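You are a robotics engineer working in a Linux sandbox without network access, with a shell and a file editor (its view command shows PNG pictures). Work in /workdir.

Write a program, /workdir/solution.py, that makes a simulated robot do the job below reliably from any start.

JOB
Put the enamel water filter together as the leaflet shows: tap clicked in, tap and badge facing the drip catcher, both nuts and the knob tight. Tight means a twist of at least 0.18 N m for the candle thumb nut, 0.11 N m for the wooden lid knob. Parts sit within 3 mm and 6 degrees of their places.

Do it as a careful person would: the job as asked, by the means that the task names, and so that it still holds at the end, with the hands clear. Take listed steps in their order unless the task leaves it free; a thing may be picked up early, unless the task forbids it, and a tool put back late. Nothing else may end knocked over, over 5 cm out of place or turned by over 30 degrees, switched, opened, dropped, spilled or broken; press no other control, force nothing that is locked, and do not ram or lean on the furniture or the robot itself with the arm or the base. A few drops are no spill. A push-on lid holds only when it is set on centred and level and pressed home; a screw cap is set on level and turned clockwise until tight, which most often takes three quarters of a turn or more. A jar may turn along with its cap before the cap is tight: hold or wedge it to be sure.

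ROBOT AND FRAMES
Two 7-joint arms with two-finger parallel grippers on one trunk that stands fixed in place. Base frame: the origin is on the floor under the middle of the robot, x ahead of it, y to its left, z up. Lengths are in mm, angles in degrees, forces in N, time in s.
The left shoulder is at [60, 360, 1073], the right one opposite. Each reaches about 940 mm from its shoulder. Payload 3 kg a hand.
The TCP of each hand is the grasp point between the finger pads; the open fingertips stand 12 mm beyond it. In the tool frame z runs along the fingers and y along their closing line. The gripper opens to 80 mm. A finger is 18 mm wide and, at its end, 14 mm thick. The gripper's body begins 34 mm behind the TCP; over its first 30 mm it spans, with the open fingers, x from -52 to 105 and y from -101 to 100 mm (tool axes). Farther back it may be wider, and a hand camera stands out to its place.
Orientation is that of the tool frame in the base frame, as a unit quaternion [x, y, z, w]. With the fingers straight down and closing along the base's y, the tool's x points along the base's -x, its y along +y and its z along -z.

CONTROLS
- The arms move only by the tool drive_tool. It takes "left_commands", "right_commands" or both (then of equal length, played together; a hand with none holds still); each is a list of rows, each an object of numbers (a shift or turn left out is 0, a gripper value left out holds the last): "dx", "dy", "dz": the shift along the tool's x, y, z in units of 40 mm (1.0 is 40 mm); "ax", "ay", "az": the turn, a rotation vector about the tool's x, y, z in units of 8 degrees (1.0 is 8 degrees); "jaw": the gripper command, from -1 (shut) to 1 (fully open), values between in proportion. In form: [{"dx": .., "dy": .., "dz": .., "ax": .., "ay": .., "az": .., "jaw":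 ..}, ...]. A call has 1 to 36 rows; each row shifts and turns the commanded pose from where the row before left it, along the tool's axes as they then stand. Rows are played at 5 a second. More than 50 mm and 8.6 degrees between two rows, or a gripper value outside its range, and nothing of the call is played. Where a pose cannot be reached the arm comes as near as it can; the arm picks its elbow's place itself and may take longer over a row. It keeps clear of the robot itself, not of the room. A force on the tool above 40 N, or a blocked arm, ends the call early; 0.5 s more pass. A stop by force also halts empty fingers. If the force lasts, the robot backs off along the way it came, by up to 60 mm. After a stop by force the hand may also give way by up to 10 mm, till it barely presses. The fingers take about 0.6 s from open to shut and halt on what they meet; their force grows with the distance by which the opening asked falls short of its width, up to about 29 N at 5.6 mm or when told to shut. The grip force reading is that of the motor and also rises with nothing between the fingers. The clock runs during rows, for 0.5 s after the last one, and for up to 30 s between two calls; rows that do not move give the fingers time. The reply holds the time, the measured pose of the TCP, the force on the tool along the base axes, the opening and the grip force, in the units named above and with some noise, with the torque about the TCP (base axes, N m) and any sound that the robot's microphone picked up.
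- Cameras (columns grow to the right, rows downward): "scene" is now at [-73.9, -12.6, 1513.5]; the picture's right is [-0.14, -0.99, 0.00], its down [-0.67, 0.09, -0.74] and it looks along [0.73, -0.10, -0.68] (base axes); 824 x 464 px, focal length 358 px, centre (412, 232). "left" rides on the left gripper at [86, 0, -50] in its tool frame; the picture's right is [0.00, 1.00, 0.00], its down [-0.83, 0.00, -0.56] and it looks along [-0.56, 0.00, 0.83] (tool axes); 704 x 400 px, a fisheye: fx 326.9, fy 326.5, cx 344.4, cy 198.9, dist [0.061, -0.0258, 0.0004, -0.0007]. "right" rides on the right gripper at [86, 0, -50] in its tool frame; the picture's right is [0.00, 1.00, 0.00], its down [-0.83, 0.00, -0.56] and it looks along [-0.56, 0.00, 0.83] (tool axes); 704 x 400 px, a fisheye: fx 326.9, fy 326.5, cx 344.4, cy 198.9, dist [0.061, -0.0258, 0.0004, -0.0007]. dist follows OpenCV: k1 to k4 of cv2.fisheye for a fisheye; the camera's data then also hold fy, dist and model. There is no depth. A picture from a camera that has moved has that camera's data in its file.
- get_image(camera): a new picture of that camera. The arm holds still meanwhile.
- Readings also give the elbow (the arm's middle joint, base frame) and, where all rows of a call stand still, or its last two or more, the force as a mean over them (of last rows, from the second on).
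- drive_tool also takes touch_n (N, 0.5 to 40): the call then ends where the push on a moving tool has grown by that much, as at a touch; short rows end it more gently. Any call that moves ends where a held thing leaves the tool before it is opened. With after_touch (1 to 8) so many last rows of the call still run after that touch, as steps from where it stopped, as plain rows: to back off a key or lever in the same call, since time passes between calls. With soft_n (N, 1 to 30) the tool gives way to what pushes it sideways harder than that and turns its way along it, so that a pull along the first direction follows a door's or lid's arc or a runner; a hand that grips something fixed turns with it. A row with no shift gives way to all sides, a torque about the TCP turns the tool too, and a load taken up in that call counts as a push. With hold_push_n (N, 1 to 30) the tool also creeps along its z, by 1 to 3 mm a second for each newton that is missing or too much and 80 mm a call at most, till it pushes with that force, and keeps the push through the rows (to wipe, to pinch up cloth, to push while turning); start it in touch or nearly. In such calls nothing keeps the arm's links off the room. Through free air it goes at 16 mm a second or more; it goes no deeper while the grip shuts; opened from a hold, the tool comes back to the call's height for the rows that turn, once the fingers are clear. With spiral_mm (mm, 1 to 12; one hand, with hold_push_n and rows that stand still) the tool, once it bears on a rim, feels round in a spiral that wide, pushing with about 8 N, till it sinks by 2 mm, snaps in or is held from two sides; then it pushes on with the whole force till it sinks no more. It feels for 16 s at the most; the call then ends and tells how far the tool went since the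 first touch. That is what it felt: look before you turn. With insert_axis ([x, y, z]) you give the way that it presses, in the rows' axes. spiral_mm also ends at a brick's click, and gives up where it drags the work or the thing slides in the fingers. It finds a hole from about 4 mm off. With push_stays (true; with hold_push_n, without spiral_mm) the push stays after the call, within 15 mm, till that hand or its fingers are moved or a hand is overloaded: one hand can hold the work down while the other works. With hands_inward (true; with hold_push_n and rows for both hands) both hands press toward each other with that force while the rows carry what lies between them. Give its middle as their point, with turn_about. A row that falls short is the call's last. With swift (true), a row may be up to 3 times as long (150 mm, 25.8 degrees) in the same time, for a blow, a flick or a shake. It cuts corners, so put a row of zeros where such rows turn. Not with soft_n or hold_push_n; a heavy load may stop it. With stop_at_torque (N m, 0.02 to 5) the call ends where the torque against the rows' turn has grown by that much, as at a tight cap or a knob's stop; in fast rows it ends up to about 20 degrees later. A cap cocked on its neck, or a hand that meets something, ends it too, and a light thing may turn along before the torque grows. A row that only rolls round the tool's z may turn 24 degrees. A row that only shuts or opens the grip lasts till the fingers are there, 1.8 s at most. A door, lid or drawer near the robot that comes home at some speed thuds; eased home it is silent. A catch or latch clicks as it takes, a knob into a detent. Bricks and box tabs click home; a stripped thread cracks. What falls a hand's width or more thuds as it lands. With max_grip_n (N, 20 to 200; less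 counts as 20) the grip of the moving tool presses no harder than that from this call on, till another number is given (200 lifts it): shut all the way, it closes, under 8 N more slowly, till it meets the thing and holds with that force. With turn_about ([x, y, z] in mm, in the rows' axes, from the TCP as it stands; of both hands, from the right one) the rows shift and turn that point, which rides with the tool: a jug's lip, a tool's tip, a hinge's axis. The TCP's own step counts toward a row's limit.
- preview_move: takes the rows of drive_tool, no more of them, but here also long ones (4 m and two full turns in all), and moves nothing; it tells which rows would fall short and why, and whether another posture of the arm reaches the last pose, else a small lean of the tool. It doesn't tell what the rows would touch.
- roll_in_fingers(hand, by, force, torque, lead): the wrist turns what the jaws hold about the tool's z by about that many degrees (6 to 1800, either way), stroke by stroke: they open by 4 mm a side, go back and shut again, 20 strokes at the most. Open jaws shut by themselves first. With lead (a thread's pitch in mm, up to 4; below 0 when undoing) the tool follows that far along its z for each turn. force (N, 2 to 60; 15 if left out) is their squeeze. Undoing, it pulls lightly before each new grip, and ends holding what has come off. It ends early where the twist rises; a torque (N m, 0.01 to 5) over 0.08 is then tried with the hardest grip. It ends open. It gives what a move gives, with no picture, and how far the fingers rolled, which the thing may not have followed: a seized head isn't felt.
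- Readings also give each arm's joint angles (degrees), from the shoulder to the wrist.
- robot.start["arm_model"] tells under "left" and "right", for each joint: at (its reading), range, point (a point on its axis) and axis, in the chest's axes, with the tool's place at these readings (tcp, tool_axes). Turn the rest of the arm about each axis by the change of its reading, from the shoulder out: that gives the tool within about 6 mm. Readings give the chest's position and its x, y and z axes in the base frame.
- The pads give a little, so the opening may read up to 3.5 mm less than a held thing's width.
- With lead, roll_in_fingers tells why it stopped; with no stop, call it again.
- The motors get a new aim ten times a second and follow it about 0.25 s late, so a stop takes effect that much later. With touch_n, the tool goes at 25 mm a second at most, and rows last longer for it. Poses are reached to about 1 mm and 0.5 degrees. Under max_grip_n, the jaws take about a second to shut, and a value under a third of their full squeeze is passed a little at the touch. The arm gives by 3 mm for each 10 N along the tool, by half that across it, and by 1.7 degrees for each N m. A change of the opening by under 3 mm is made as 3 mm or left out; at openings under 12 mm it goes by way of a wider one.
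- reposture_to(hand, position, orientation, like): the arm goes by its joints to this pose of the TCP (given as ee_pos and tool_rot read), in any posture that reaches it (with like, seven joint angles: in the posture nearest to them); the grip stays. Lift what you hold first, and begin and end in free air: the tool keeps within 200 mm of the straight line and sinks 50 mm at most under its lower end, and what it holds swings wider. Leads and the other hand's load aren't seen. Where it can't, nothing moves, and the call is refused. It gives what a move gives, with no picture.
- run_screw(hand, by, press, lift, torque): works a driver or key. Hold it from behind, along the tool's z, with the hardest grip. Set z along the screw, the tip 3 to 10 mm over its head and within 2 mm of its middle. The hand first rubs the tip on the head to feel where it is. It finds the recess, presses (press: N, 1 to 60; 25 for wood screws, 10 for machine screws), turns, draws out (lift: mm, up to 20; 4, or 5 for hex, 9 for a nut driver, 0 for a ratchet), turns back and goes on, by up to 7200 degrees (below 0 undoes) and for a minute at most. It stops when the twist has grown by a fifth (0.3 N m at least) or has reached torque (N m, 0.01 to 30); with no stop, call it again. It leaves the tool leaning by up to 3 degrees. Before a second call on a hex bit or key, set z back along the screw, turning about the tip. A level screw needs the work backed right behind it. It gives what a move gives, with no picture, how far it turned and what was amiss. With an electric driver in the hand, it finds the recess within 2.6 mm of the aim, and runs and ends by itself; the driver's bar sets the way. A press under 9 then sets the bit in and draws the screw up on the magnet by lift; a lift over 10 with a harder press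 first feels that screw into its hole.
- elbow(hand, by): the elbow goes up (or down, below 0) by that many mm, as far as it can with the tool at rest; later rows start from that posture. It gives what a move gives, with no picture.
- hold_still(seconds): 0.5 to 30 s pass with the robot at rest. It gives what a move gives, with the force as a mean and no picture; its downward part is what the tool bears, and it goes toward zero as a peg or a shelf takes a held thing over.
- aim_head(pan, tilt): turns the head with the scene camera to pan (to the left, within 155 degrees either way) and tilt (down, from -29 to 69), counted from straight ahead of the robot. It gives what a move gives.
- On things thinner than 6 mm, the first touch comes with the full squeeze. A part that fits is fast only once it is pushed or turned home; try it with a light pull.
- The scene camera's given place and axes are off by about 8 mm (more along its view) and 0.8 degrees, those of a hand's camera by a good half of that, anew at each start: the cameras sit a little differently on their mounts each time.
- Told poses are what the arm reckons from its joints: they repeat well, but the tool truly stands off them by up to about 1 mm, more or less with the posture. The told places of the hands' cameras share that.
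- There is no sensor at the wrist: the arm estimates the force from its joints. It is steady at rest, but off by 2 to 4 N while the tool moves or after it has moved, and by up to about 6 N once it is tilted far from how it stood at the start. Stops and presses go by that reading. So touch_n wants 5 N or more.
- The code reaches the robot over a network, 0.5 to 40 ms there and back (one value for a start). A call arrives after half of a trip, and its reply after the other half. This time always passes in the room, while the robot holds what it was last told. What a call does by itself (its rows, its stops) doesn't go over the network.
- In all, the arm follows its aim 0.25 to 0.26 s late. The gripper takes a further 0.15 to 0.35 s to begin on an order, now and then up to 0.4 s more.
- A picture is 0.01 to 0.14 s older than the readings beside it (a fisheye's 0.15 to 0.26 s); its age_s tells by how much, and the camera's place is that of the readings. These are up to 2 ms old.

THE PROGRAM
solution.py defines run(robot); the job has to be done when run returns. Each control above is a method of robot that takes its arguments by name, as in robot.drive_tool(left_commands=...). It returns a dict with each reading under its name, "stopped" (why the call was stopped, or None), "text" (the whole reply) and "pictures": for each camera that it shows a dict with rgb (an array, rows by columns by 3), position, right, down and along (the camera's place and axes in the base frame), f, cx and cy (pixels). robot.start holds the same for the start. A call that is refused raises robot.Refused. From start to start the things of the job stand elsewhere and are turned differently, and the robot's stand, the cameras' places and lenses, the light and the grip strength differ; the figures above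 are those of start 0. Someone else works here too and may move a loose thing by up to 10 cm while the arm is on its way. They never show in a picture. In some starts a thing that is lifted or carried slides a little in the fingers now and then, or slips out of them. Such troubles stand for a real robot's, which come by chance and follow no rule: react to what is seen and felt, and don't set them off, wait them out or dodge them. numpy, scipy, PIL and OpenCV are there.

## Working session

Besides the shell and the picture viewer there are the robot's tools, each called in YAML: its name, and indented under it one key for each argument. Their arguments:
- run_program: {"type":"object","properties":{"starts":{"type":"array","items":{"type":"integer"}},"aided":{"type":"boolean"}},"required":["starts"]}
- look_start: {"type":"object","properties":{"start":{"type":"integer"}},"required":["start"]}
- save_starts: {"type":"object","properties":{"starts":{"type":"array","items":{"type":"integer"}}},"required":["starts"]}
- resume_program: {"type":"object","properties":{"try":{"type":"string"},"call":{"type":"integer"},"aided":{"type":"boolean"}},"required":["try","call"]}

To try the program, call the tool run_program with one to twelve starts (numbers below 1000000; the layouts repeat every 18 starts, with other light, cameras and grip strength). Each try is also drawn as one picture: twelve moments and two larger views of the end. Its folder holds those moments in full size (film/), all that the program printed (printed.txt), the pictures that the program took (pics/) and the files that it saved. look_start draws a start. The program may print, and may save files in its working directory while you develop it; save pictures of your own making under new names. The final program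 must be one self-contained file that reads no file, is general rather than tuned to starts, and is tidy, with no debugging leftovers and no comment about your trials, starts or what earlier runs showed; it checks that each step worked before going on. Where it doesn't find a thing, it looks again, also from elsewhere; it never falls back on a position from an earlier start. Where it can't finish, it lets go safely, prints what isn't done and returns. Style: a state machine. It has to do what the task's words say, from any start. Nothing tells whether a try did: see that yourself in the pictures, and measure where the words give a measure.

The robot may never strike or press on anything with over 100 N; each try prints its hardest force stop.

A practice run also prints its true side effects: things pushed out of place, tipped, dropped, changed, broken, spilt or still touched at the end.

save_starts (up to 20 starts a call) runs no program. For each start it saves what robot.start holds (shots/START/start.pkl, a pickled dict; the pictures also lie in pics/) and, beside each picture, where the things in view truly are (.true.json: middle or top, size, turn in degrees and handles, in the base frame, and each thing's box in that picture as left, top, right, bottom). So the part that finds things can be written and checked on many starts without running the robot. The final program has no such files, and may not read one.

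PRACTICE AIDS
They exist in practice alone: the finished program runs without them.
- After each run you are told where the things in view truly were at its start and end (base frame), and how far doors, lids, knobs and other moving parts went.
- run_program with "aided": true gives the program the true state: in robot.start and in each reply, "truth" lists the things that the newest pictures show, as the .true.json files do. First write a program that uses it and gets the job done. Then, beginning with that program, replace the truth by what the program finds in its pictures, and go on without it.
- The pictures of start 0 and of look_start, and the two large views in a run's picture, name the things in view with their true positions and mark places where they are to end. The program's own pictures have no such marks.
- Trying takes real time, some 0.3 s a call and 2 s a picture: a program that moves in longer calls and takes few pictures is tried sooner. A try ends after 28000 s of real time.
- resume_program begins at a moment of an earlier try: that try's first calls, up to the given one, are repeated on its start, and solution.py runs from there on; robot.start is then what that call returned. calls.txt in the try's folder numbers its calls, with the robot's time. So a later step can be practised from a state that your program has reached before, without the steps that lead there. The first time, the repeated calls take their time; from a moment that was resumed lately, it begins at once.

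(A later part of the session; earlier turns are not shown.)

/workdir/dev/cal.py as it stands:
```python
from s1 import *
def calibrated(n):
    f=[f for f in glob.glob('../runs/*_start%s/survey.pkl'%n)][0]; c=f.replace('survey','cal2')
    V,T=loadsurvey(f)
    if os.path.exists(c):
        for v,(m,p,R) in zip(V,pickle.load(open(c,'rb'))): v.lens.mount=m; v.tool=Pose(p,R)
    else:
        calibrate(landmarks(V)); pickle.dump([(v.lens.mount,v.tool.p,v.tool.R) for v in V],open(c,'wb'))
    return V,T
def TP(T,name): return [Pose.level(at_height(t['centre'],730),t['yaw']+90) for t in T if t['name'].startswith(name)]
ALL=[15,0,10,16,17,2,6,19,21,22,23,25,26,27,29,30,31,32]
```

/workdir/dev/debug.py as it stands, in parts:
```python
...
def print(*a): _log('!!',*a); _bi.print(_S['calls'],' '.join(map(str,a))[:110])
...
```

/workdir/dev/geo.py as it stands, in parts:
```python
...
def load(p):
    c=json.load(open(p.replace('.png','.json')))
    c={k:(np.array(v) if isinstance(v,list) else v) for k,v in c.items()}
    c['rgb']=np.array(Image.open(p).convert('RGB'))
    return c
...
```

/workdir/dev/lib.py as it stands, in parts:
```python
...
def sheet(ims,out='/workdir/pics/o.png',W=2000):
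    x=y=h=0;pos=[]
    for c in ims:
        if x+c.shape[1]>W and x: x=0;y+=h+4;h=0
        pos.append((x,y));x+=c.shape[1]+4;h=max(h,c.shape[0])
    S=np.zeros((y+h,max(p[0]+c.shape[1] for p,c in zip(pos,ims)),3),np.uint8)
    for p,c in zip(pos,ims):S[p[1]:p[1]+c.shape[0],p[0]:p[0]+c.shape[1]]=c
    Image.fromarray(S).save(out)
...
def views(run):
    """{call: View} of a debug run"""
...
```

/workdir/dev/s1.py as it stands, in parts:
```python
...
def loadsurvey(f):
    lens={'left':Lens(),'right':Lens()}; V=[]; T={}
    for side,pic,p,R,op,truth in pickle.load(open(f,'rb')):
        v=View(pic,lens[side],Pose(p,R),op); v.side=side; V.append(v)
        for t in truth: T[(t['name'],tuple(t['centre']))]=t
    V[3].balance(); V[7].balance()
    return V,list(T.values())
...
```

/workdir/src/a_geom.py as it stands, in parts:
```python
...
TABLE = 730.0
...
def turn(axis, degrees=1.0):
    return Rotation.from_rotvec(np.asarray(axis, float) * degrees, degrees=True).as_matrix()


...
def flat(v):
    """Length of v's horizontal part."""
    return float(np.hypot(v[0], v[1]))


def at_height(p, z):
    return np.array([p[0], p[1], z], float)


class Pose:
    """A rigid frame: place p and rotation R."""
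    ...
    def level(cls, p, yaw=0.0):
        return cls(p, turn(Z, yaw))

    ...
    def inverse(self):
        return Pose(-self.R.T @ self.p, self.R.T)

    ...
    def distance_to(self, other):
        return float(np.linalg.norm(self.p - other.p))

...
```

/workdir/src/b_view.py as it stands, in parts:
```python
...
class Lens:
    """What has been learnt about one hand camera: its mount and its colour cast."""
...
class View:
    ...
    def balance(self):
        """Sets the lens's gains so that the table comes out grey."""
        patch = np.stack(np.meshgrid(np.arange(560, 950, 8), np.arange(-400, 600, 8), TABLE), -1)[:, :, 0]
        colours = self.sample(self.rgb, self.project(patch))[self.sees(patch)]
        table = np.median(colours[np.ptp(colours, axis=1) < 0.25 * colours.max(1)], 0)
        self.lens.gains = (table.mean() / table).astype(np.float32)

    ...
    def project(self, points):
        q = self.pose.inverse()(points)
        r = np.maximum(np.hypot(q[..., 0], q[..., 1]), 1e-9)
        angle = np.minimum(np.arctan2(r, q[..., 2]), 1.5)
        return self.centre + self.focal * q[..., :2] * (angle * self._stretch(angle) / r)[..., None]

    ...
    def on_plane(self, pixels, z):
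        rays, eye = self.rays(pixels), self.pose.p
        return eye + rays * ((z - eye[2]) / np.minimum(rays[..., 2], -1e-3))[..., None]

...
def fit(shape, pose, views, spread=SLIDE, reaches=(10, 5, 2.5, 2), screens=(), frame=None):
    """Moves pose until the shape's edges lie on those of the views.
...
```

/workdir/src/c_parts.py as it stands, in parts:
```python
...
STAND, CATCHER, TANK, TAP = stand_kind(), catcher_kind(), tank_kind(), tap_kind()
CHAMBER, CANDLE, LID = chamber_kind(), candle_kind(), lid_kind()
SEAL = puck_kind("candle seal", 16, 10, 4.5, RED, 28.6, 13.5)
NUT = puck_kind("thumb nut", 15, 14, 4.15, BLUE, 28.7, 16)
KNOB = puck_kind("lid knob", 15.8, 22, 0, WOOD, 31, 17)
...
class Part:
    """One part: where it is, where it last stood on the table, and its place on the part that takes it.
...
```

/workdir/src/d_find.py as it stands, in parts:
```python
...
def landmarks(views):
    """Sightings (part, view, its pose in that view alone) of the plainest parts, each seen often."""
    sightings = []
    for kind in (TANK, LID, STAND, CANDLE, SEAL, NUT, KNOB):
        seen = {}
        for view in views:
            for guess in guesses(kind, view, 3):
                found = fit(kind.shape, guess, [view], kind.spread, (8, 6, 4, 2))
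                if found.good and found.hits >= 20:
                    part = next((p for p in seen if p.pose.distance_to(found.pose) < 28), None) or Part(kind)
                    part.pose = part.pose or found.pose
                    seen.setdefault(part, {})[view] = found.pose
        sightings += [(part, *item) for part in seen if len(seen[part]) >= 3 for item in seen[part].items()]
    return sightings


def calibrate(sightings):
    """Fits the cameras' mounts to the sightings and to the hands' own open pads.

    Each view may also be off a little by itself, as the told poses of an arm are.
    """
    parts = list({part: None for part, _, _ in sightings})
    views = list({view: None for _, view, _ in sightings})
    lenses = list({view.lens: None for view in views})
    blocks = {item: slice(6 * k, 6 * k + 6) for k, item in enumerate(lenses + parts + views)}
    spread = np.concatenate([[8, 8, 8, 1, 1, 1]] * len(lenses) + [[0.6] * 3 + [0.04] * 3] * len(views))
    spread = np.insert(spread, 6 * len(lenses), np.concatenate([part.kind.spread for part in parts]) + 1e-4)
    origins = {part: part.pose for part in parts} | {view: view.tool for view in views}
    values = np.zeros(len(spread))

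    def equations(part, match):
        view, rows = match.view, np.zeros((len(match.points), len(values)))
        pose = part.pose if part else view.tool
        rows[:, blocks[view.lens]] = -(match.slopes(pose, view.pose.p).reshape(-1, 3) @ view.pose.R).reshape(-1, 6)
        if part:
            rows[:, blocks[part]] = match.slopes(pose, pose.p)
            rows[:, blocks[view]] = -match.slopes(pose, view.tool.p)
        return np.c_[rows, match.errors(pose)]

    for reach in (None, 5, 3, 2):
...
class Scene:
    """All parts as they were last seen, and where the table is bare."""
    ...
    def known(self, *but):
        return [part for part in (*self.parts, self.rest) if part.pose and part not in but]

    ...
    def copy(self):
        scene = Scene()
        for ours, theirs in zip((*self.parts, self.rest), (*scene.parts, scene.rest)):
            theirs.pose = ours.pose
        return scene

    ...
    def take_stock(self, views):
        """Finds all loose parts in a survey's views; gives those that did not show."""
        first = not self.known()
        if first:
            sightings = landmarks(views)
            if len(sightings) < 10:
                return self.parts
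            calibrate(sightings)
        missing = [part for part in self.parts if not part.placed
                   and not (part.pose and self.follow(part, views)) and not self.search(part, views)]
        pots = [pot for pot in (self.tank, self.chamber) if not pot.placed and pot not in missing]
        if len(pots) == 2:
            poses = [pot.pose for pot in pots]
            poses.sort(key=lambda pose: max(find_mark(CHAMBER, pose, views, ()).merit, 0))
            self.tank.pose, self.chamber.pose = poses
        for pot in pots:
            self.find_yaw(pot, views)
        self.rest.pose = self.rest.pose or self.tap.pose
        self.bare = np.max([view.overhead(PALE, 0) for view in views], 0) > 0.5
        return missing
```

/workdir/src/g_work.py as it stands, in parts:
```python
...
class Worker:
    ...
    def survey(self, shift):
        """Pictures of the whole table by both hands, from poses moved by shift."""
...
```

run_program:
  starts: [10,11,12,15]
  aided: true

```text
start 10: the program ran to its end; ended at 1906 s after 1124 calls; force stops 0; side effects: none; picture: runs/045_start10/film.png
truly, at the start (base frame, mm): oak filter stand middle [783.0, -73.0, 767.0], turned -91.0 degrees; drip catcher middle [611.0, 91.0, 741.0], turned -144.0 degrees; enamel tank middle [826.0, 149.0, 790.0], turned -101.0 degrees; enamel top chamber middle [879.0, -331.0, 790.0], turned 122.0 degrees; candle seal middle [589.0, -83.0, 735.0], turned 172.0 degrees; filter candle middle [668.0, -244.0, 766.0], turned -163.0 degrees; candle seal middle [579.0, -167.0, 735.0], turned -37.0 degrees; filter candle middle [679.0, -487.0, 766.0], turned -26.0 degrees; enamel lid middle [775.0, 420.0, 755.0], turned 11.0 degrees; push-in tap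 middle [593.0, 279.0, 772.0], turned -110.0 degrees; candle thumb nut middle [566.0, -454.0, 737.0], turned 146.0 degrees; candle thumb nut middle [898.0, -517.0, 737.0], turned 115.0 degrees; wooden lid knob middle [628.0, -323.0, 741.0], turned -63.0 degrees; tap rest middle [585.0, 281.0, 742.0], turned -110.0 degrees
truly, at the end (base frame, mm): oak filter stand middle [664.0, -80.0, 767.0], turned -90.0 degrees; drip catcher middle [560.0, -81.0, 755.0], turned 90.0 degrees; enamel tank middle [707.0, -78.0, 856.0], turned -90.0 degrees; enamel top chamber middle [707.0, -77.0, 966.0], turned -91.0 degrees; enamel lid middle [707.0, -76.0, 1044.0], turned -19.0 degrees; push-in tap middle [589.0, -78.0, 837.0], turned -90.0 degrees; wooden lid knob middle [707.0, -76.0, 1070.0], turned 56.0 degrees; tap rest middle [585.0, 281.0, 742.0], turned -110.0 degrees; bean packet middle [728.0, 690.0, 750.0], turned -6.0 degrees
truly, parts that move: yellow mailer right inner wall turns from 90 (shut) to 0 (open) degrees: 0 at the start, 0 to 0 on the way, 0 at the end
1124 The water filter is put together.

start 11: the program ran to its end; ended at 688 s after 434 calls; force stops 0; side effects: none; picture: runs/045_start11/film.png
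truly, at the start (base frame, mm): oak filter stand middle [816.0, -42.0, 767.0], turned -96.0 degrees; drip catcher middle [648.0, 145.0, 741.0], turned -170.0 degrees; enamel tank middle [844.0, 239.0, 790.0], turned -81.0 degrees; enamel top chamber middle [849.0, -312.0, 790.0], turned -128.0 degrees; candle seal middle [590.0, 3.0, 735.0], turned 174.0 degrees; filter candle middle [669.0, -394.0, 766.0], turned 65.0 degrees; candle seal middle [625.0, -135.0, 735.0], turned 73.0 degrees; filter candle middle [729.0, -510.0, 766.0], turned 52.0 degrees; enamel lid middle [810.0, 511.0, 755.0], turned -9.0 degrees; push-in tap middle [603.0, 341.0, 772.0], turned -112.0 degrees; candle thumb nut middle [694.0, -284.0, 737.0], turned 0.0 degrees; candle thumb nut middle [592.0, -208.0, 737.0], turned -1.0 degrees; wooden lid knob middle [606.0, -293.0, 741.0], turned -63.0 degrees; tap rest middle [595.0, 344.0, 742.0], turned -112.0 degrees
truly, at the end (base frame, mm): oak filter stand middle [816.0, -42.0, 767.0], turned -96.0 degrees; drip catcher middle [648.0, 145.0, 741.0], turned -170.0 degrees; enamel tank middle [844.0, 239.0, 790.0], turned -81.0 degrees; enamel top chamber middle [849.0, -312.0, 790.0], turned -128.0 degrees; candle seal middle [590.0, 3.0, 735.0], turned 174.0 degrees; filter candle middle [669.0, -394.0, 766.0], turned 65.0 degrees; candle seal middle [625.0, -135.0, 735.0], turned 73.0 degrees; filter candle middle [729.0, -510.0, 766.0], turned 52.0 degrees; enamel lid middle [810.0, 511.0, 755.0], turned -9.0 degrees; push-in tap middle [603.0, 341.0, 772.0], turned -112.0 degrees; candle thumb nut middle [694.0, -284.0, 737.0], turned 0.0 degrees; candle thumb nut middle [592.0, -208.0, 737.0], turned -1.0 degrees; wooden lid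 knob middle [606.0, -293.0, 741.0], turned -63.0 degrees; tap rest middle [595.0, 344.0, 742.0], turned -112.0 degrees; bean packet middle [728.0, 740.0, 750.0], turned -6.0 degrees
truly, parts that move: yellow mailer right inner wall turns from 90 (shut) to 0 (open) degrees: 0 at the start, 0 to 0 on the way, 0 at the end
87 take_stock: cannot find the top chamber, tap
173 take_stock: cannot find the top chamber, tap
259 take_stock: cannot find the top chamber, tap
345 take_stock: cannot find the top chamber, tap
433 take_stock: cannot find the top chamber, tap
434 Not done: tank, top chamber, lid, filter candle, filter candle, lid knob, thumb nut, thumb nut, candle seal, c

start 12: the program ran to its end; ended at 1900 s after 1171 calls; force stops 0; side effects: none; picture: runs/045_start12/film.png
truly, at the start (base frame, mm): oak filter stand middle [775.0, 77.0, 767.0], turned -92.0 degrees; drip catcher middle [672.0, 333.0, 741.0], turned -71.0 degrees; enamel tank middle [839.0, 308.0, 790.0], turned -71.0 degrees; enamel top chamber middle [914.0, -175.0, 790.0], turned 27.0 degrees; candle seal middle [662.0, -77.0, 735.0], turned -28.0 degrees; filter candle middle [595.0, -345.0, 766.0], turned -76.0 degrees; candle seal middle [780.0, -349.0, 735.0], turned -176.0 degrees; filter candle middle [715.0, -144.0, 766.0], turned -140.0 degrees; enamel lid middle [770.0, 559.0, 755.0], turned 103.0 degrees; push-in tap middle [614.0, 437.0, 772.0], turned -55.0 degrees; candle thumb nut middle [593.0, -58.0, 737.0], turned 168.0 degrees; candle thumb nut middle [596.0, -121.0, 737.0], turned 144.0 degrees; wooden lid knob middle [660.0, -297.0, 741.0], turned 63.0 degrees; tap rest middle [608.0, 432.0, 742.0], turned -55.0 degrees
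truly, at the end (base frame, mm): oak filter stand middle [665.0, 14.0, 767.0], turned -94.0 degrees; drip catcher middle [561.0, 21.0, 755.0], turned 86.0 degrees; enamel tank middle [708.0, 11.0, 856.0], turned -94.0 degrees; enamel top chamber middle [708.0, 10.0, 966.0], turned -94.0 degrees; enamel lid middle [708.0, 11.0, 1044.0], turned -2.0 degrees; push-in tap middle [590.0, 20.0, 837.0], turned -94.0 degrees; wooden lid knob middle [708.0, 11.0, 1070.0], turned 47.0 degrees; tap rest middle [608.0, 432.0, 742.0], turned -55.0 degrees
truly, parts that move: yellow mailer right inner wall turns from 90 (shut) to 0 (open) degrees: 0 at the start, 0 to 0 on the way, 0 at the end
1127 square_up: the tap and the badge do not show
1171 The water filter is put together.

start 15: the program ran to its end; ended at 2119 s after 1289 calls; force stops 0; side effects: none; picture: runs/045_start15/film.png
truly, at the start (base frame, mm): oak filter stand middle [764.0, 96.0, 767.0], turned -86.0 degrees; drip catcher middle [577.0, 307.0, 741.0], turned 125.0 degrees; enamel tank middle [757.0, 343.0, 790.0], turned 86.0 degrees; enamel top chamber middle [916.0, -125.0, 790.0], turned 6.0 degrees; candle seal middle [679.0, -96.0, 735.0], turned -44.0 degrees; filter candle middle [698.0, -395.0, 766.0], turned -87.0 degrees; candle seal middle [577.0, 49.0, 735.0], turned 52.0 degrees; filter candle middle [694.0, -174.0, 766.0], turned -140.0 degrees; enamel lid middle [728.0, 617.0, 755.0], turned 52.0 degrees; push-in tap middle [605.0, 423.0, 772.0], turned -61.0 degrees; candle thumb nut middle [576.0, 151.0, 737.0], turned -167.0 degrees; candle thumb nut middle [574.0, -325.0, 737.0], turned -51.0 degrees; wooden lid knob middle [834.0, -328.0, 741.0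], turned -4.0 degrees; tap rest middle [598.0, 419.0, 742.0], turned -61.0 degrees
truly, at the end (base frame, mm): oak filter stand middle [665.0, 30.0, 767.0], turned -84.0 degrees; drip catcher middle [561.0, 20.0, 755.0], turned -84.0 degrees; enamel tank middle [709.0, 35.0, 856.0], turned -84.0 degrees; enamel top chamber middle [707.0, 34.0, 966.0], turned -83.0 degrees; enamel lid middle [708.0, 35.0, 1044.0], turned -35.0 degrees; push-in tap middle [591.0, 22.0, 837.0], turned -84.0 degrees; wooden lid knob middle [708.0, 35.0, 1070.0], turned -60.0 degrees; tap rest middle [598.0, 419.0, 742.0], turned -61.0 degrees
truly, parts that move: yellow mailer right inner wall turns from 90 (shut) to 0 (open) degrees: 0 at the start, 0 to 0 on the way, 0 at the end
1250 square_up: the tap and the badge do not show
1289 The water filter is put together.
```

```bash
cd /workdir; grep -c OK /tmp/d1.txt; grep -E 'BAD|NOROUTE' /tmp/d1.txt | cut -c1-520; cd dev; python3 - <<'EOF'
from lib import *
V=views('045_start11'); print(V.calls[:10])
for c in (V.calls[0],V.calls[8],V.calls[12]): print(V[c].side,V[c].lens.mount,V[c].lens.gains)
ims=[]
for c in V.calls[:8]:
    v=V[c]; im=v.rgb.astype(np.uint8)[::-1,::-1].copy(); cv2.putText(im,str(c),(4,16),0,.6,(255,255,0),2); ims.append(im)
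sheet(ims,W=1420)
EOF
```

```text
140
15 3 BAD 10.0 9s relay thumb nut [ 578. -168.]; relay candle seal [ 740. -276.]; relay candle seal [ 650. -276.]; relay drip catcher [596. 246.]; mover top chamber [ 916. -125.]->[899. -44.]; relay top chamber FAILED; place_chamber: no hand can take the top chamber to its place; relay top chamber FAILED; place_chamber: no hand can take the top chamber to its place; relay top chamber FAILED; place_chamber: no hand can take the top chamber to its place; relay top chamber FAILED; place_chamber: no hand can take the to
15 5 BAD -10.0 18s mover thumb nut [576. 151.]->[616. 223.]; relay thumb nut [578. 534.]; relay candle seal [ 578. -168.]; relay candle seal [ 740. -276.]; mover drip catcher [577. 307.]->[603. 283.]; relay drip catcher FAILED; relay tank FAILED; place_catcher: no hand can take the drip catcher to its place; relay drip catcher FAILED; relay tank FAILED; place_catcher: no hand can take the drip catcher to its place; relay drip catcher FAILED; relay tank FAILED; place_catcher: no hand can take the drip catcher to its
1 5 BAD 20.0 16s relay thumb nut [ 578. -240.]; relay candle seal [ 596. -474.]; mover top chamber [ 833. -172.]->[ 802. -161.]; mover lid [745. 581.]->[785. 527.]; mover lid knob [ 866. -330.]->[ 931. -300.]; relay lid knob FAILED; fit_knob: no hand can take the lid knob to its place; relay lid knob FAILED; fit_knob: no hand can take the lid knob to its place; relay lid knob FAILED; fit_knob: no hand can take the lid knob to its place; relay lid knob FAILED; fit_knob: no hand can take the lid knob to its place; re
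6 8 BAD -40.0 9s relay lid knob [ 776. -474.]; mover candle seal [ 653. -296.]->[ 605. -267.]; NOROUTE right [ 653. -296.  805.] -36.0 [-16.  12.   0.] -> [ 605. -267.  805.] 174.0 [20. -2.  0.] None; place_seals: there is no free way for the right hand; NOROUTE right [ 513.  -40. 1042.] 0.0 [20.  0.  0.] -> [ 605. -267.  805.] 174.0 [20. -2.  0.] None; place_seals: there is no free way for the right hand; NOROUTE right [ 513.  -40. 1042.] 0.0 [20.  0.  0.] -> [ 605. -267.  805.] 174.0 [20. -2.  0.] None; place_sea
[5, 8, 11, 14, 19, 22, 25, 28, 33, 36]
left [0. 0. 0. 0. 0. 0.] [1. 1. 1.]
left [ 3.61 -2.17  2.28  0.22 -0.35  0.11] [1.01 0.98 1.01]
right [ 0.09 -1.31 11.21 -0.06  0.07 -0.11] [1.06 0.98 0.97]
```

View /workdir/pics/o.png

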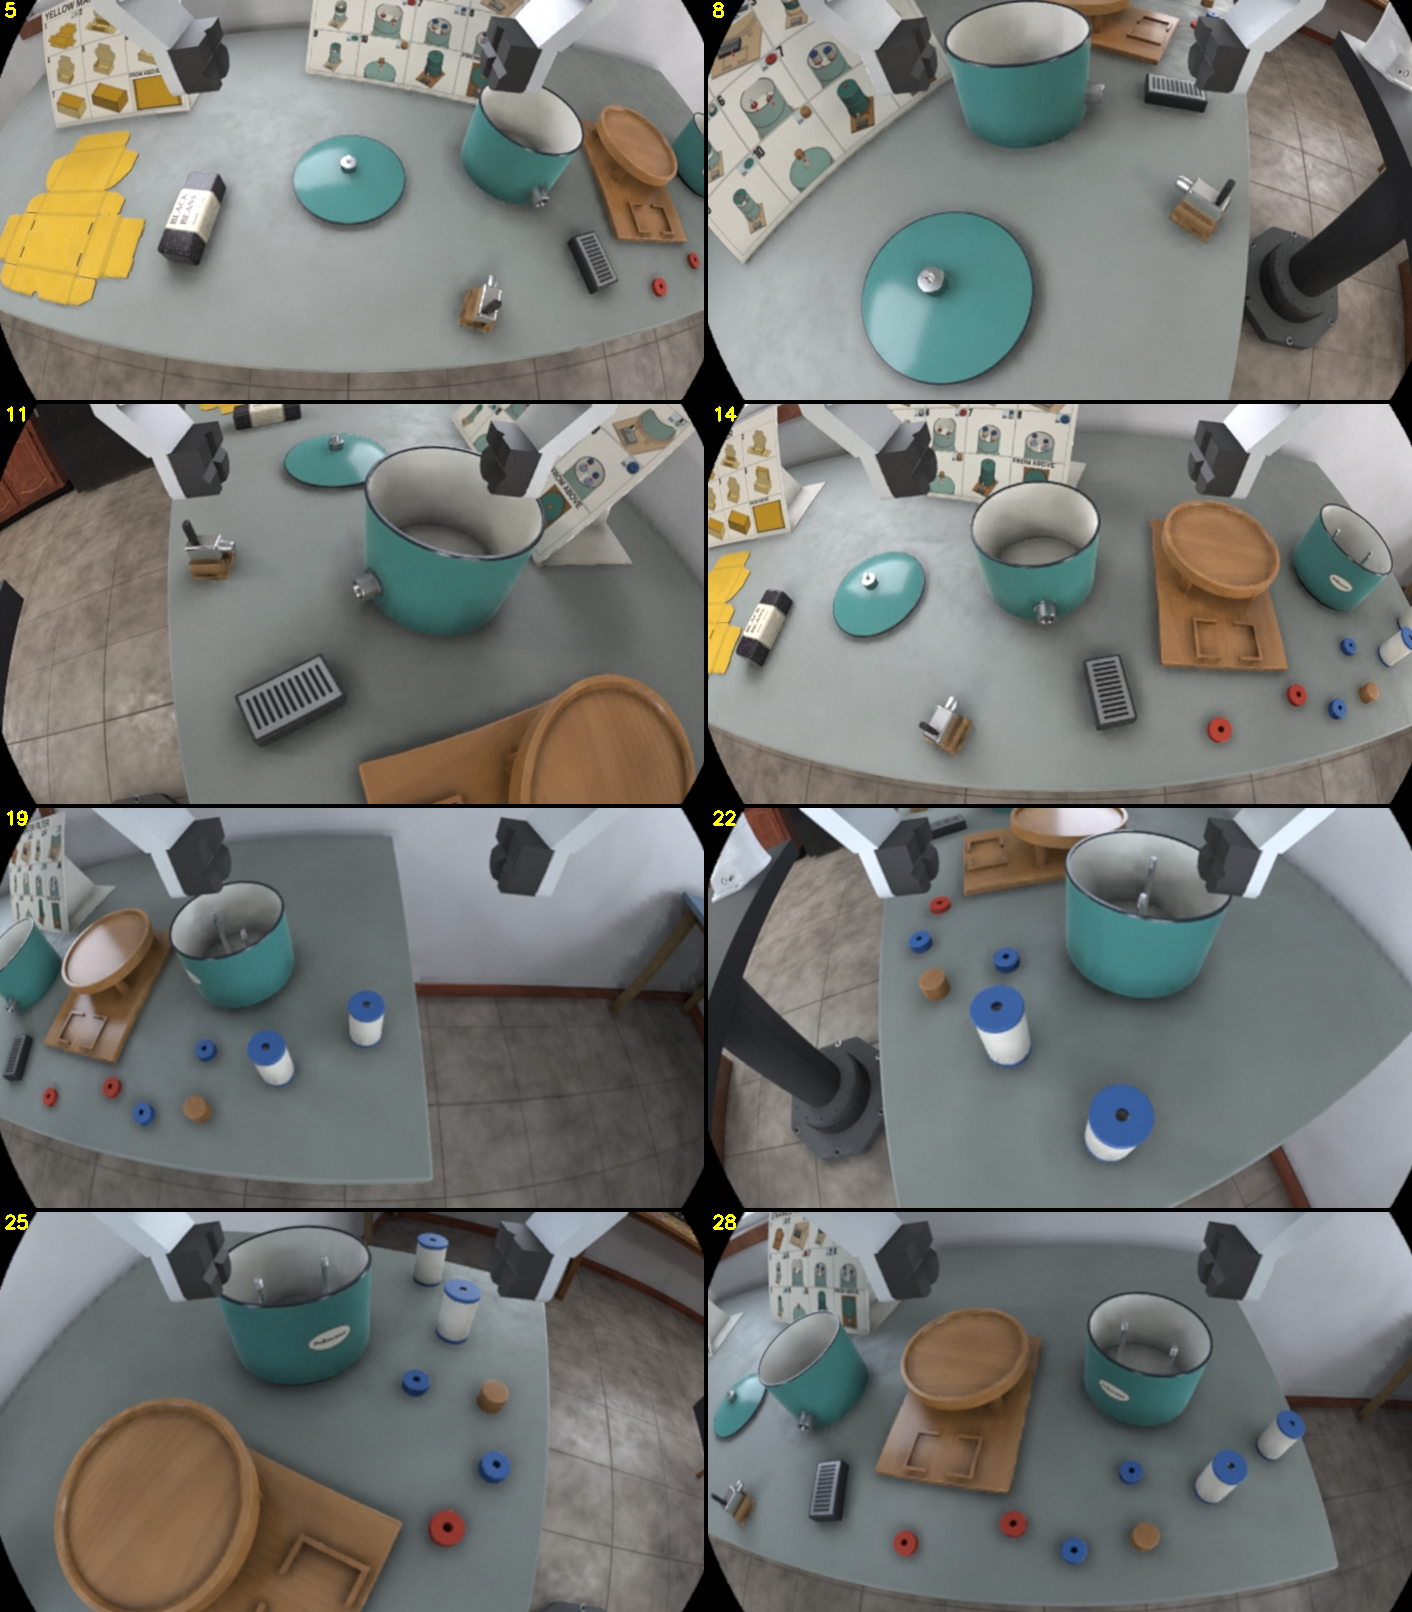

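```bash
cd /workdir/dev && cat > fresh.py <<'EOF'
from lib import *
N={STAND:'oak filter stand',CATCHER:'drip catcher',TANK:'enamel tank',CHAMBER:'enamel top',TAP:'push-in tap',CANDLE:'filter candle',LID:'enamel lid',SEAL:'candle seal',NUT:'candle thumb nut',KNOB:'wooden lid knob'}
def fresh(run,n=8):
    V=views(run); out=[V[c] for c in V.calls[:n]]; L={}
    for v in out: v.lens=L.setdefault(v.side,Lens())
    for s in L: [v for v in out if v.side==s][-1].balance()
    T={}
    for v in out:
        for t in v.truth: T[(t['name'],tuple(t['centre']))]=t
    return out,L,list(T.values())
def err(T,kind,pose):
    names=['enamel tank','enamel top'] if kind in(TANK,CHAMBER) else [N[kind]]
    c=[t for t in T if any(t['name'].startswith(n) for n in names)]
    if not c: return None
    t=min(c,key=lambda t:flat(pose.p-t['centre'])); return (pose.p-t['centre'])[:2]
EOF
cat > /tmp/t.py <<'EOF'
import sys; sys.path.insert(0,'/workdir/dev')
from fresh import *
V,L,T=fresh('045_start11')
S=landmarks(V)
for p,v,pose in S: print(p.kind.name,id(p)%1000,V.index(v),err(T,p.kind,pose),end=' | ')
calibrate(S); print(); print({k:l.mount for k,l in L.items()})
for p in {p:0 for p,_,_ in S}: print(p.kind.name,err(T,p.kind,p.pose),[ (lambda f:'%d/%d'%(f.hits,f.expected))(fit(p.kind.shape,p.pose,[v],(.01,0,0,0,0,0),(2,))) for v in V])
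for name,k in (('enamel top',CHAMBER),('push-in',TAP)):
    t=[t for t in T if t['name'].startswith(name)][0]; P=Pose.level(at_height(t['centre'],730),t['yaw']+90)
    f=fit(k.shape,P,V,k.spread); print(name,f.hits,f.expected,f.pose.p-P.p,[(lambda f:('%d/%d'%(f.hits,f.expected),(f.pose.p-P.p)[:2].round(1)))(fit(k.shape,P,[v],k.spread)) for v in V])
EOF
python3 /tmp/t.py; grep -v stock ../runs/045_start11/log.txt | head -20; grep stock ../runs/045_start11/log.txt | head
```

```text
stand 256 0 [ 5.98 -4.28] | stand 256 2 [ 3.76 -0.89] | stand 256 3 [ 3.91 -0.92] | stand 256 7 [-1.59  1.92] | filter candle 560 4 [-0.81  2.62] | filter candle 560 6 [-2.52 -9.34] | filter candle 560 7 [-2.13 -6.27] | filter candle 280 4 [ 0.01 -1.74] | filter candle 280 6 [ -1.82 -15.39] | filter candle 280 7 [ -1.63 -10.43] | candle seal 480 0 [ 4.01 -3.37] | candle seal 480 3 [ 1.64 -1.4 ] | candle seal 480 4 [-3.02 13.53] | candle seal 480 7 [-4.37  4.34] | candle seal 400 0 [ 4.96 -4.48] | candle seal 400 3 [ 2.66 -2.4 ] | candle seal 400 4 [-3.05  9.59] | candle seal 400 6 [-5.11  1.16] | candle seal 400 7 [-3.89  0.77] | thumb nut 312 3 [ 3.25 -3.62] | thumb nut 312 4 [-3.44  6.91] | thumb nut 312 5 [-3.99  5.88] | thumb nut 312 6 [-5.77 -1.4 ] | thumb nut 312 7 [-4.17 -2.09] | thumb nut 920 3 [ 5.08 -3.73] | thumb nut 920 4 [-0.89  4.87] | thumb nut 920 5 [-0.52  3.52] | thumb nut 920 6 [-2.6  -3.76] | thumb nut 920 7 [-2.1  -3.88] | lid knob 904 3 [ 3.74 -3.41] | lid knob 904 4 [-3.41  4.38] | lid knob 904 5 [-3.69  2.57] | lid knob 904 6 [-5.52 -3.73] | lid knob 904 7 [-4.63 -3.78] | 
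{'left': array([ 3.61, -2.17,  2.28,  0.22, -0.35,  0.11]), 'right': array([ 0.09, -1.31, 11.21, -0.06,  0.07, -0.11])}
stand [-0.52 -0.18] ['166/197', '27/119', '59/74', '164/184', '163/196', '93/140', '120/133', '195/202']
filter candle [-0.43 -0.56] ['0/0', '0/0', '0/0', '46/46', '74/82', '80/82', '82/83', '77/83']
filter candle [-1.16 -1.53] ['0/0', '0/0', '0/0', '16/23', '75/82', '66/79', '79/83', '80/84']
candle seal [-1.21  0.15] ['60/60', '0/0', '0/0', '60/60', '60/60', '0/0', '0/0', '60/60']
candle seal [-1.24 -0.52] ['56/60', '9/18', '0/0', '57/60', '59/60', '52/52', '52/60', '60/60']
thumb nut [-0.67 -1.3 ] ['0/0', '0/0', '0/0', '60/60', '60/60', '60/60', '57/60', '60/60']
thumb nut [-0.51 -1.02] ['0/0', '0/0', '0/0', '60/60', '57/60', '55/60', '59/60', '56/60']
lid knob [-0.85 -1.19] ['0/0', '10/17', '0/0', '48/48', '48/48', '48/48', '48/48', '48/48']
enamel top 475 546 [-0.01 -0.37  0.  ] [('28/28', array([1.1, 1.1])), ('0/0', array([0., 0.])), ('0/0', array([0., 0.])), ('118/120', array([ 2.6, -2.5])), ('88/97', array([-0.2, -0.1])), ('62/90', array([-0.8, -0.4])), ('86/93', array([-0. , -0.5])), ('117/120', array([-0.4, -0.3]))]
push-in 192 345 [-2.41  3.48  0.  ] [('69/85', array([-2.3,  2.5])), ('64/74', array([2.8, 2.1])), ('64/76', array([-6. ,  4.4])), ('57/71', array([-2.5,  3.7])), ('0/0', array([0., 0.])), ('0/0', array([0., 0.])), ('0/0', array([0., 0.])), ('43/64', array([ -4.5, -17.9]))]
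  28   36     yaw tank False -178.3 err [   5.  -551.4    0. ] yaw 172.7
  57   96     yaw tank False -123.9 err [   4.5 -550.5    0. ] yaw -132.9
  87  142     yaw tank False 160.0 err [   4.8 -551.2    0. ] yaw 151.0
  87  142 == recover
 115  184     yaw tank False 64.4 err [   4.7 -550.7    0. ] yaw 55.4
 145  235     yaw tank False 64.6 err [   4.2 -550.5    0. ] yaw 55.6
 173  277     yaw tank False 178.0 err [   4.7 -551.     0. ] yaw 169.0
 173  277 == recover
 201  319     yaw tank False -175.7 err [   4.6 -550.9    0. ] yaw 175.3
 231  368     yaw tank False -124.7 err [   4.3 -550.6    0. ] yaw -133.7
 259  411     yaw tank False 172.0 err [   5.  -551.2    0. ] yaw 163.0
 259  411 == recover
 288  454     yaw tank False 55.6 err [   4.6 -550.9    0. ] yaw 46.6
 317  502     yaw tank False 87.9 err [   4.3 -550.5    0. ] yaw 78.9
 345  544     yaw tank False 175.6 err [   4.8 -551.1    0. ] yaw 166.6
 345  544 == recover
 375  589     yaw tank False 176.9 err [   4.6 -550.8    0. ] yaw 167.9
 403  633     yaw tank False -125.5 err [   4.4 -550.6    0. ] yaw -134.5
 433  680     yaw tank False 164.0 err [   4.6 -551.1    0. ] yaw 155.0
 434  688 !! Not done: tank, top chamber, lid, filter candle, filter candle, lid knob, thumb nut, thumb nut, candle seal, candle seal, drip catcher, tap
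   0    0 == take_stock
  28   36   stock missing ['top chamber', 'tap']
  57   96   stock missing ['top chamber', 'tap']
  87  142   stock missing ['top chamber', 'tap']
  87  142 !! take_stock: cannot find the top chamber, tap
  87  142 == take_stock
 115  184   stock missing ['top chamber', 'tap']
 145  235   stock missing ['top chamber', 'tap']
 173  277   stock missing ['top chamber', 'tap']
 173  277 !! take_stock: cannot find the top chamber, tap
```

```bash
cd /workdir && cat dev/s1.py | head -30; python3 - <<'EOF'
import glob,pickle,numpy as np
np.set_printoptions(suppress=True,precision=1,linewidth=200)
M=[]
for f in glob.glob('/workdir/runs/*/cal2.pkl'):
    c=pickle.load(open(f,'rb')); M+= [c[0][0],c[-1][0]]
M=np.array(M); print(len(M),M.std(0).round(2),np.abs(M).max(0).round(2),M.mean(0).round(2))
EOF
cat > /tmp/e7.py <<'EOF'
import sys; sys.path.insert(0,'/workdir/dev'); from sub import sub
F='src/d_find.py'
sub(F,'''    """Sightings (part, view, its pose in that view alone) of the plainest parts, each seen often."""''',
'''    """Sightings (part, view, its pose in that view alone) of the plainest parts, each seen often.

    A sighting's height is free, as the camera may be nearer or farther than it is told to be.
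    """''')
sub(F,'''                found = fit(kind.shape, guess, [view], kind.spread, (8, 6, 4, 2))
                if found.good and found.hits >= 20:
                    part = next((p for p in seen if p.pose.distance_to(found.pose) < 28), None) or Part(kind)
                    part.pose = part.pose or found.pose
''','''                found = fit(kind.shape, guess, [view], np.add(kind.spread, [0, 0, 8, 0, 0, 0]), (10, 8, 6, 4, 2))
                if found.good and found.hits >= 20:
                    foot = Pose.level(view.on_plane(view.project(found.pose.p), TABLE), found.pose.yaw)
                    part = next((p for p in seen if p.pose.distance_to(foot) < 32), None) or Part(kind)
                    part.pose = part.pose or foot
''')
sub(F,'''    values = np.zeros(len(spread))
''','''    values = np.zeros(len(spread))
    for lens in lenses:
        values[blocks[lens]] = lens.mount
''')
sub(F,'[[8, 8, 8, 1, 1, 1]] * len(lenses)','[[8, 8, 12, 1, 1, 1]] * len(lenses)')
sub(F,'''        first = not self.known()
        if first:
            sightings = landmarks(views)
''','''        for _ in range(0 if self.known() else 2):
            sightings = landmarks(views)
''')
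EOF
python3 /tmp/e7.py
cat > dev/s5.py <<'EOF'
# stress test of the first survey with artificial mount errors
from cal import *
import fresh as fr
seed=int(sys.argv[1]); rng=np.random.default_rng(seed)
for n in ['045_start11']+ALL:
    if isinstance(n,str): V,L,T=fr.fresh(n); ref={}
    else:
        V,T=calibrated(n); ref={v.lens:v.lens.mount.copy() for v in V}
        V0,_=loadsurvey(glob.glob('../runs/*_start%s/survey.pkl'%n)[0])
        for v,v0 in zip(V,V0): v.tool=v0.tool
    want={}
    for l,m in ref.items():
        want[l]=e=rng.normal(size=6)*[5,5,12,.5,.5,.5]; l.mount=np.zeros(6)
        for v in V:
            if v.lens is l: v.seat=v.seat@Pose(m[:3],turn(m[3:]))@Pose(e[:3],turn(e[3:])).inverse()
    sc=Scene(); t0=time.time(); miss=sc.take_stock(V)
    E=[np.linalg.norm(fr.err(T,p.kind,p.pose)) for p in sc.parts if p.pose]
    print(n,'missing',[p.kind.name for p in miss],'max err %.1f'%max(E,default=0),*[(want[l][:3].round(),(l.mount-want[l]).round(1)) for l in want] or [l.mount for l in L.values()],'%.0fs'%(time.time()-t0),flush=True)
EOF
cd dev; export OMP_NUM_THREADS=1 OPENBLAS_NUM_THREADS=1; (timeout 560 python3 s5.py 1 > /tmp/a1.txt 2>&1 &); timeout 560 python3 s5.py 2 > /tmp/a2.txt 2>&1; sleep 8; cat /tmp/a1.txt /tmp/a2.txt | sed 's/array//g; s/  */ /g' | cut -c1-200
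```

```text
from lib import *
import time
def loadsurvey(f):
    lens={'left':Lens(),'right':Lens()}; V=[]; T={}
    for side,pic,p,R,op,truth in pickle.load(open(f,'rb')):
        v=View(pic,lens[side],Pose(p,R),op); v.side=side; V.append(v)
        for t in truth: T[(t['name'],tuple(t['centre']))]=t
    V[3].balance(); V[7].balance()
    return V,list(T.values())
NAMES={STAND:'oak filter stand',CATCHER:'drip catcher',TANK:'enamel t',TAP:'push-in tap',CANDLE:'filter candle',LID:'enamel lid',SEAL:'candle seal',NUT:'candle thumb nut',KNOB:'wooden lid knob'}
if __name__=='__main__':
  res={k:([],[]) for k in NAMES}; t0=time.time(); n=0
  for f in sorted(glob.glob('../runs/*/survey.pkl')):
    V,T=loadsurvey(f)
    for iv,v in enumerate(V):
        n+=1
        for kind,nm in NAMES.items():
            for g in guesses(kind,v,4):
                scr=[(g(a),r,h) for a,r,h in kind.cups]
                r=fit(kind.shape,g,[v],kind.spread,(7,4,2),scr)
                d,t=min((flat(r.pose.p-t['centre']),i) for i,t in enumerate(T) if t['name'].startswith(nm)); t=T[t]
                dy=0 if kind.round else abs(wrap((r.pose.yaw-t['yaw']-90)*(2 if kind is CATCHER else 1)))
                ok=d<25 and dy<12
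                res[kind][not ok].append((round(r.support,2),r.hits,f[8:19],iv,int(d),int(dy)))
  print((time.time()-t0)/n)
  for k,(a,b) in res.items():
    print(k.name,'true',len(a),np.percentile([x[0] for x in a],[5,25,50]),'false',len(b),sorted(b)[::-1][:5])
36 [2.1 2.8 4.3 0.3 0.3 0.3] [ 4.4  6.  12.8  1.   0.7  0.6] [ 0.5  0.6  0.7 -0.1  0.1  0. ]
045_start11 missing [] max err 1.9 [-0.37 -0.19 7.27 0.41 -0.47 0.2 ] [ 0.2 -1.34 11.25 -0.09 0.04 -0.04] 30s
15 missing [] max err 1.8 (([2., 4., 4.]), ([ 0.2, -0.1, 0.1, -0. , -0.1, 0. ])) (([-3., 3., 4.]), ([ 0., -0., 0., -0., -0., 0.])) 29s
0 missing [] max err 1.4 (([-4., -1., -6.]), ([-0., 0., 0., 0., 0., -0.])) (([-4., -1., 0.]), ([-0., -0., 0., -0., -0., -0.])) 29s
10 missing [] max err 1.1 (([-14., -9., -2.]), ([-0., 0., -0., 0., 0., -0.])) (([11., -6., -5.]), ([ 0., -0., 0., -0., -0., -0.])) 29s
16 missing [] max err 2.4 (([-3., -8., 2.]), ([-0.1, -0. , -0. , 0. , 0. , -0. ])) (([-0., -5., -1.]), ([ 0.1, 0. , 0. , 0. , -0. , 0. ])) 28s
17 missing [] max err 1.1 (([3., 4., 4.]), ([-0.1, 0.1, -0. , 0.1, 0. , -0. ])) (([ 4., -5., 11.]), ([ 0., -0., 0., -0., -0., -0.])) 29s
2 missing [] max err 1.0 (([ 0., 1., -12.]), ([-0., 0., 0., -0., 0., -0.])) (([ 1., 4., -20.]), ([ 0., -0., -0., -0., -0., 0.])) 29s
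6 missing [] max err 2.0 (([-4., 4., 3.]), ([ 0., 0., -0., 0., -0., -0.])) (([-1., -2., 9.]), ([-0., 0., 0., 0., -0., -0.])) 28s
19 missing [] max err 0.9 (([ 4., 3., -8.]), ([-0., -0., 0., -0., -0., -0.])) (([ 4., 1., -1.]), ([ 0.1, -0. , -0. , -0. , -0. , 0. ])) 27s
21 missing [] max err 1.6 (([ -1., 0., -17.]), ([ 0., 0., -0., 0., 0., 0.])) (([-1., 3., 15.]), ([ 0., 0., -0., 0., -0., 0.])) 28s
22 missing [] max err 1.2 (([ 9., -1., -8.]), ([-0., 0., -0., 0., -0., -0.])) (([ 0., 0., -9.]), ([-0.1, 0. , -0. , 0. , 0. , -0. ])) 27s
23 missing [] max err 1.3 (([ 8., -8., -30.]), ([ 0., -0., 0., -0., -0., -0.])) (([ -6., 3., -10.]), ([ 0., -0., -0., -0., -0., 0.])) 29s
25 missing [] max err 1.2 (([-2., 1., -2.]), ([-0.1, 0. , 0. , 0. , 0. , 0. ])) (([ 0., -6., -13.]), ([-0.1, -0. , 0. , -0. , 0. , -0. ])) 29s
26 missing [] max err 1.6 (([ 3., -2., -3.]), ([-0., 0., -0., 0., 0., 0.])) (([ 4., -3., -13.]), ([ 0.1, 0. , -0. , 0. , -0. , 0. ])) 27s
27 missing [] max err 1.3 (([ -6., 1., -26.]), ([ 0., 0., -0., 0., -0., 0.])) (([-3., 1., 8.]), ([-0., -0., 0., -0., 0., -0.])) 28s
29 missing [] max err 1.0 (([-3., -1., -1.]), ([-0., 0., -0., 0., 0., 0.])) (([-8., 4., -7.]), ([ 0., 0., -0., 0., -0., -0.])) 26s
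30 missing [] max err 1.5 (([ 2., 1., -11.]), ([-0.1, 0. , -0. , 0. , 0. , -0. ])) (([ -4., 0., -19.]), ([ 0.1, 0. , 0. , 0. , -0.1, 0. ])) 27s
31 missing [] max err 1.5 (([ 5., -14., 1.]), ([-0., -0., 0., -0., -0., -0.])) (([ 3., -5., 22.]), ([-0., -0., 0., -0., -0., -0.])) 26s
32 missing [] max err 1.7 (([ -3., -0., -15.]), ([ 0.1, 0.1, -0.1, -0. , 0. , 0. ])) (([ 3., -3., -3.]), ([ 0.2, -0.1, 0. , -0. , -0.1, 0. ])) 27s
045_start11 missing [] max err 1.9 [-0.37 -0.19 7.27 0.41 -0.47 0.2 ] [ 0.2 -1.34 11.25 -0.09 0.04 -0.04] 30s
15 missing [] max err 1.8 (([ 1., -3., -5.]), ([ 0.2, -0.1, 0.1, -0. , -0.1, 0. ])) (([-2., 4., 3.]), ([ 0., -0., 0., -0., -0., 0.])) 29s
0 missing [] max err 1.4 (([-2., -4., 5.]), ([-0., 0., 0., 0., 0., -0.])) (([ 1., -4., 10.]), ([ 0., -0., 0., -0., -0., 0.])) 29s
10 missing [] max err 1.1 (([-5., 4., 25.]), ([-0., -0., -0., -0., 0., -0.])) (([ 4., 1., 13.]), ([ 0., -0., -0., -0., -0., 0.])) 29s
16 missing [] max err 2.1 (([ -1., 4., -14.]), ([-0. , 0. , -0. , 0. , 0. , -0.1])) (([-4., -5., -7.]), ([ 0.1, 0. , 0. , 0. , -0. , 0. ])) 29s
17 missing [] max err 1.2 (([-9., 6., 12.]), ([-0.1, 0.1, -0. , 0.1, 0. , -0. ])) (([ 0., 5., 28.]), ([ 0., 0., 0., 0., -0., -0.])) 28s
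2 missing [] max err 1.1 (([ 3., -1., -2.]), ([ 0., 0., 0., 0., -0., 0.])) (([ -8., -12., 14.]), ([ 0., -0., -0., -0., -0., 0.])) 28s
6 missing [] max err 2.0 (([-4., 2., -1.]), ([-0., 0., 0., 0., 0., -0.])) (([ 2., 2., -3.]), ([ 0., -0., 0., -0., -0., -0.])) 28s
19 missing [] max err 0.8 (([ -4., -1., -11.]), ([-0., 0., 0., -0., -0., -0.])) (([ 7., -3., 2.]), ([ 0., -0., -0., -0., -0., 0.])) 27s
21 missing [] max err 1.7 (([-2., -4., -8.]), ([ 0., 0., -0., 0., 0., 0.])) (([2., 5., 8.]), ([ 0., 0., -0., 0., -0., 0.])) 28s
22 missing [] max err 1.2 (([ 9., -5., 12.]), ([-0. , 0.1, -0. , 0. , -0. , -0. ])) (([ 4., -1., -12.]), ([-0., 0., 0., 0., 0., -0.])) 27s
23 missing [] max err 1.4 (([-4., -0., -2.]), ([-0., -0., 0., -0., 0., -0.])) (([ -3., -3., -16.]), ([ 0., -0., 0., -0., -0., 0.])) 28s
25 missing [] max err 1.2 (([ 7., -4., 7.]), ([-0.1, 0. , 0. , 0.1, 0. , -0. ])) (([ 3., -5., -10.]), ([-0., 0., -0., 0., 0., -0.])) 29s
26 missing [] max err 1.7 (([ -8., 3., -11.]), ([-0., 0., -0., 0., 0., 0.])) (([ -7., 2., -11.]), ([ 0.1, 0. , -0. , 0. , -0. , 0. ])) 27s
27 missing [] max err 1.3 (([1., 4., 8.]), ([-0., 0., -0., 0., -0., -0.])) (([ -1., -11., 9.]), ([-0.1, -0.1, 0. , -0.1, 0. , -0. ])) 28s
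29 missing [] max err 1.0 (([ 3., 1., -12.]), ([-0., 0., -0., 0., 0., 0.])) (([ 5., 3., -24.]), ([-0., 0., -0., 0., -0., -0.])) 27s
30 missing [] max err 1.8 (([ 4., -6., -11.]), ([-0.1, 0. , -0. , 0. , 0. , -0. ])) (([ 4., -1., 7.]), ([ 0.1, 0. , 0. , 0. , -0. , 0. ])) 28s
31 missing [] max err 1.7 (([-1., -4., 7.]), ([-0., 0., -0., 0., -0., -0.])) (([ 7., -9., 6.]), ([-0., -0., -0., -0., 0., 0.])) 28s
32 missing [] max err 1.7 (([ 7., 2., -21.]), ([ 0. , 0.1, -0.1, 0. , 0. , 0. ])) (([ 1., 0., -3.]), ([ 0.2, -0.1, 0. , -0.1, -0.1, 0. ])) 28s
```

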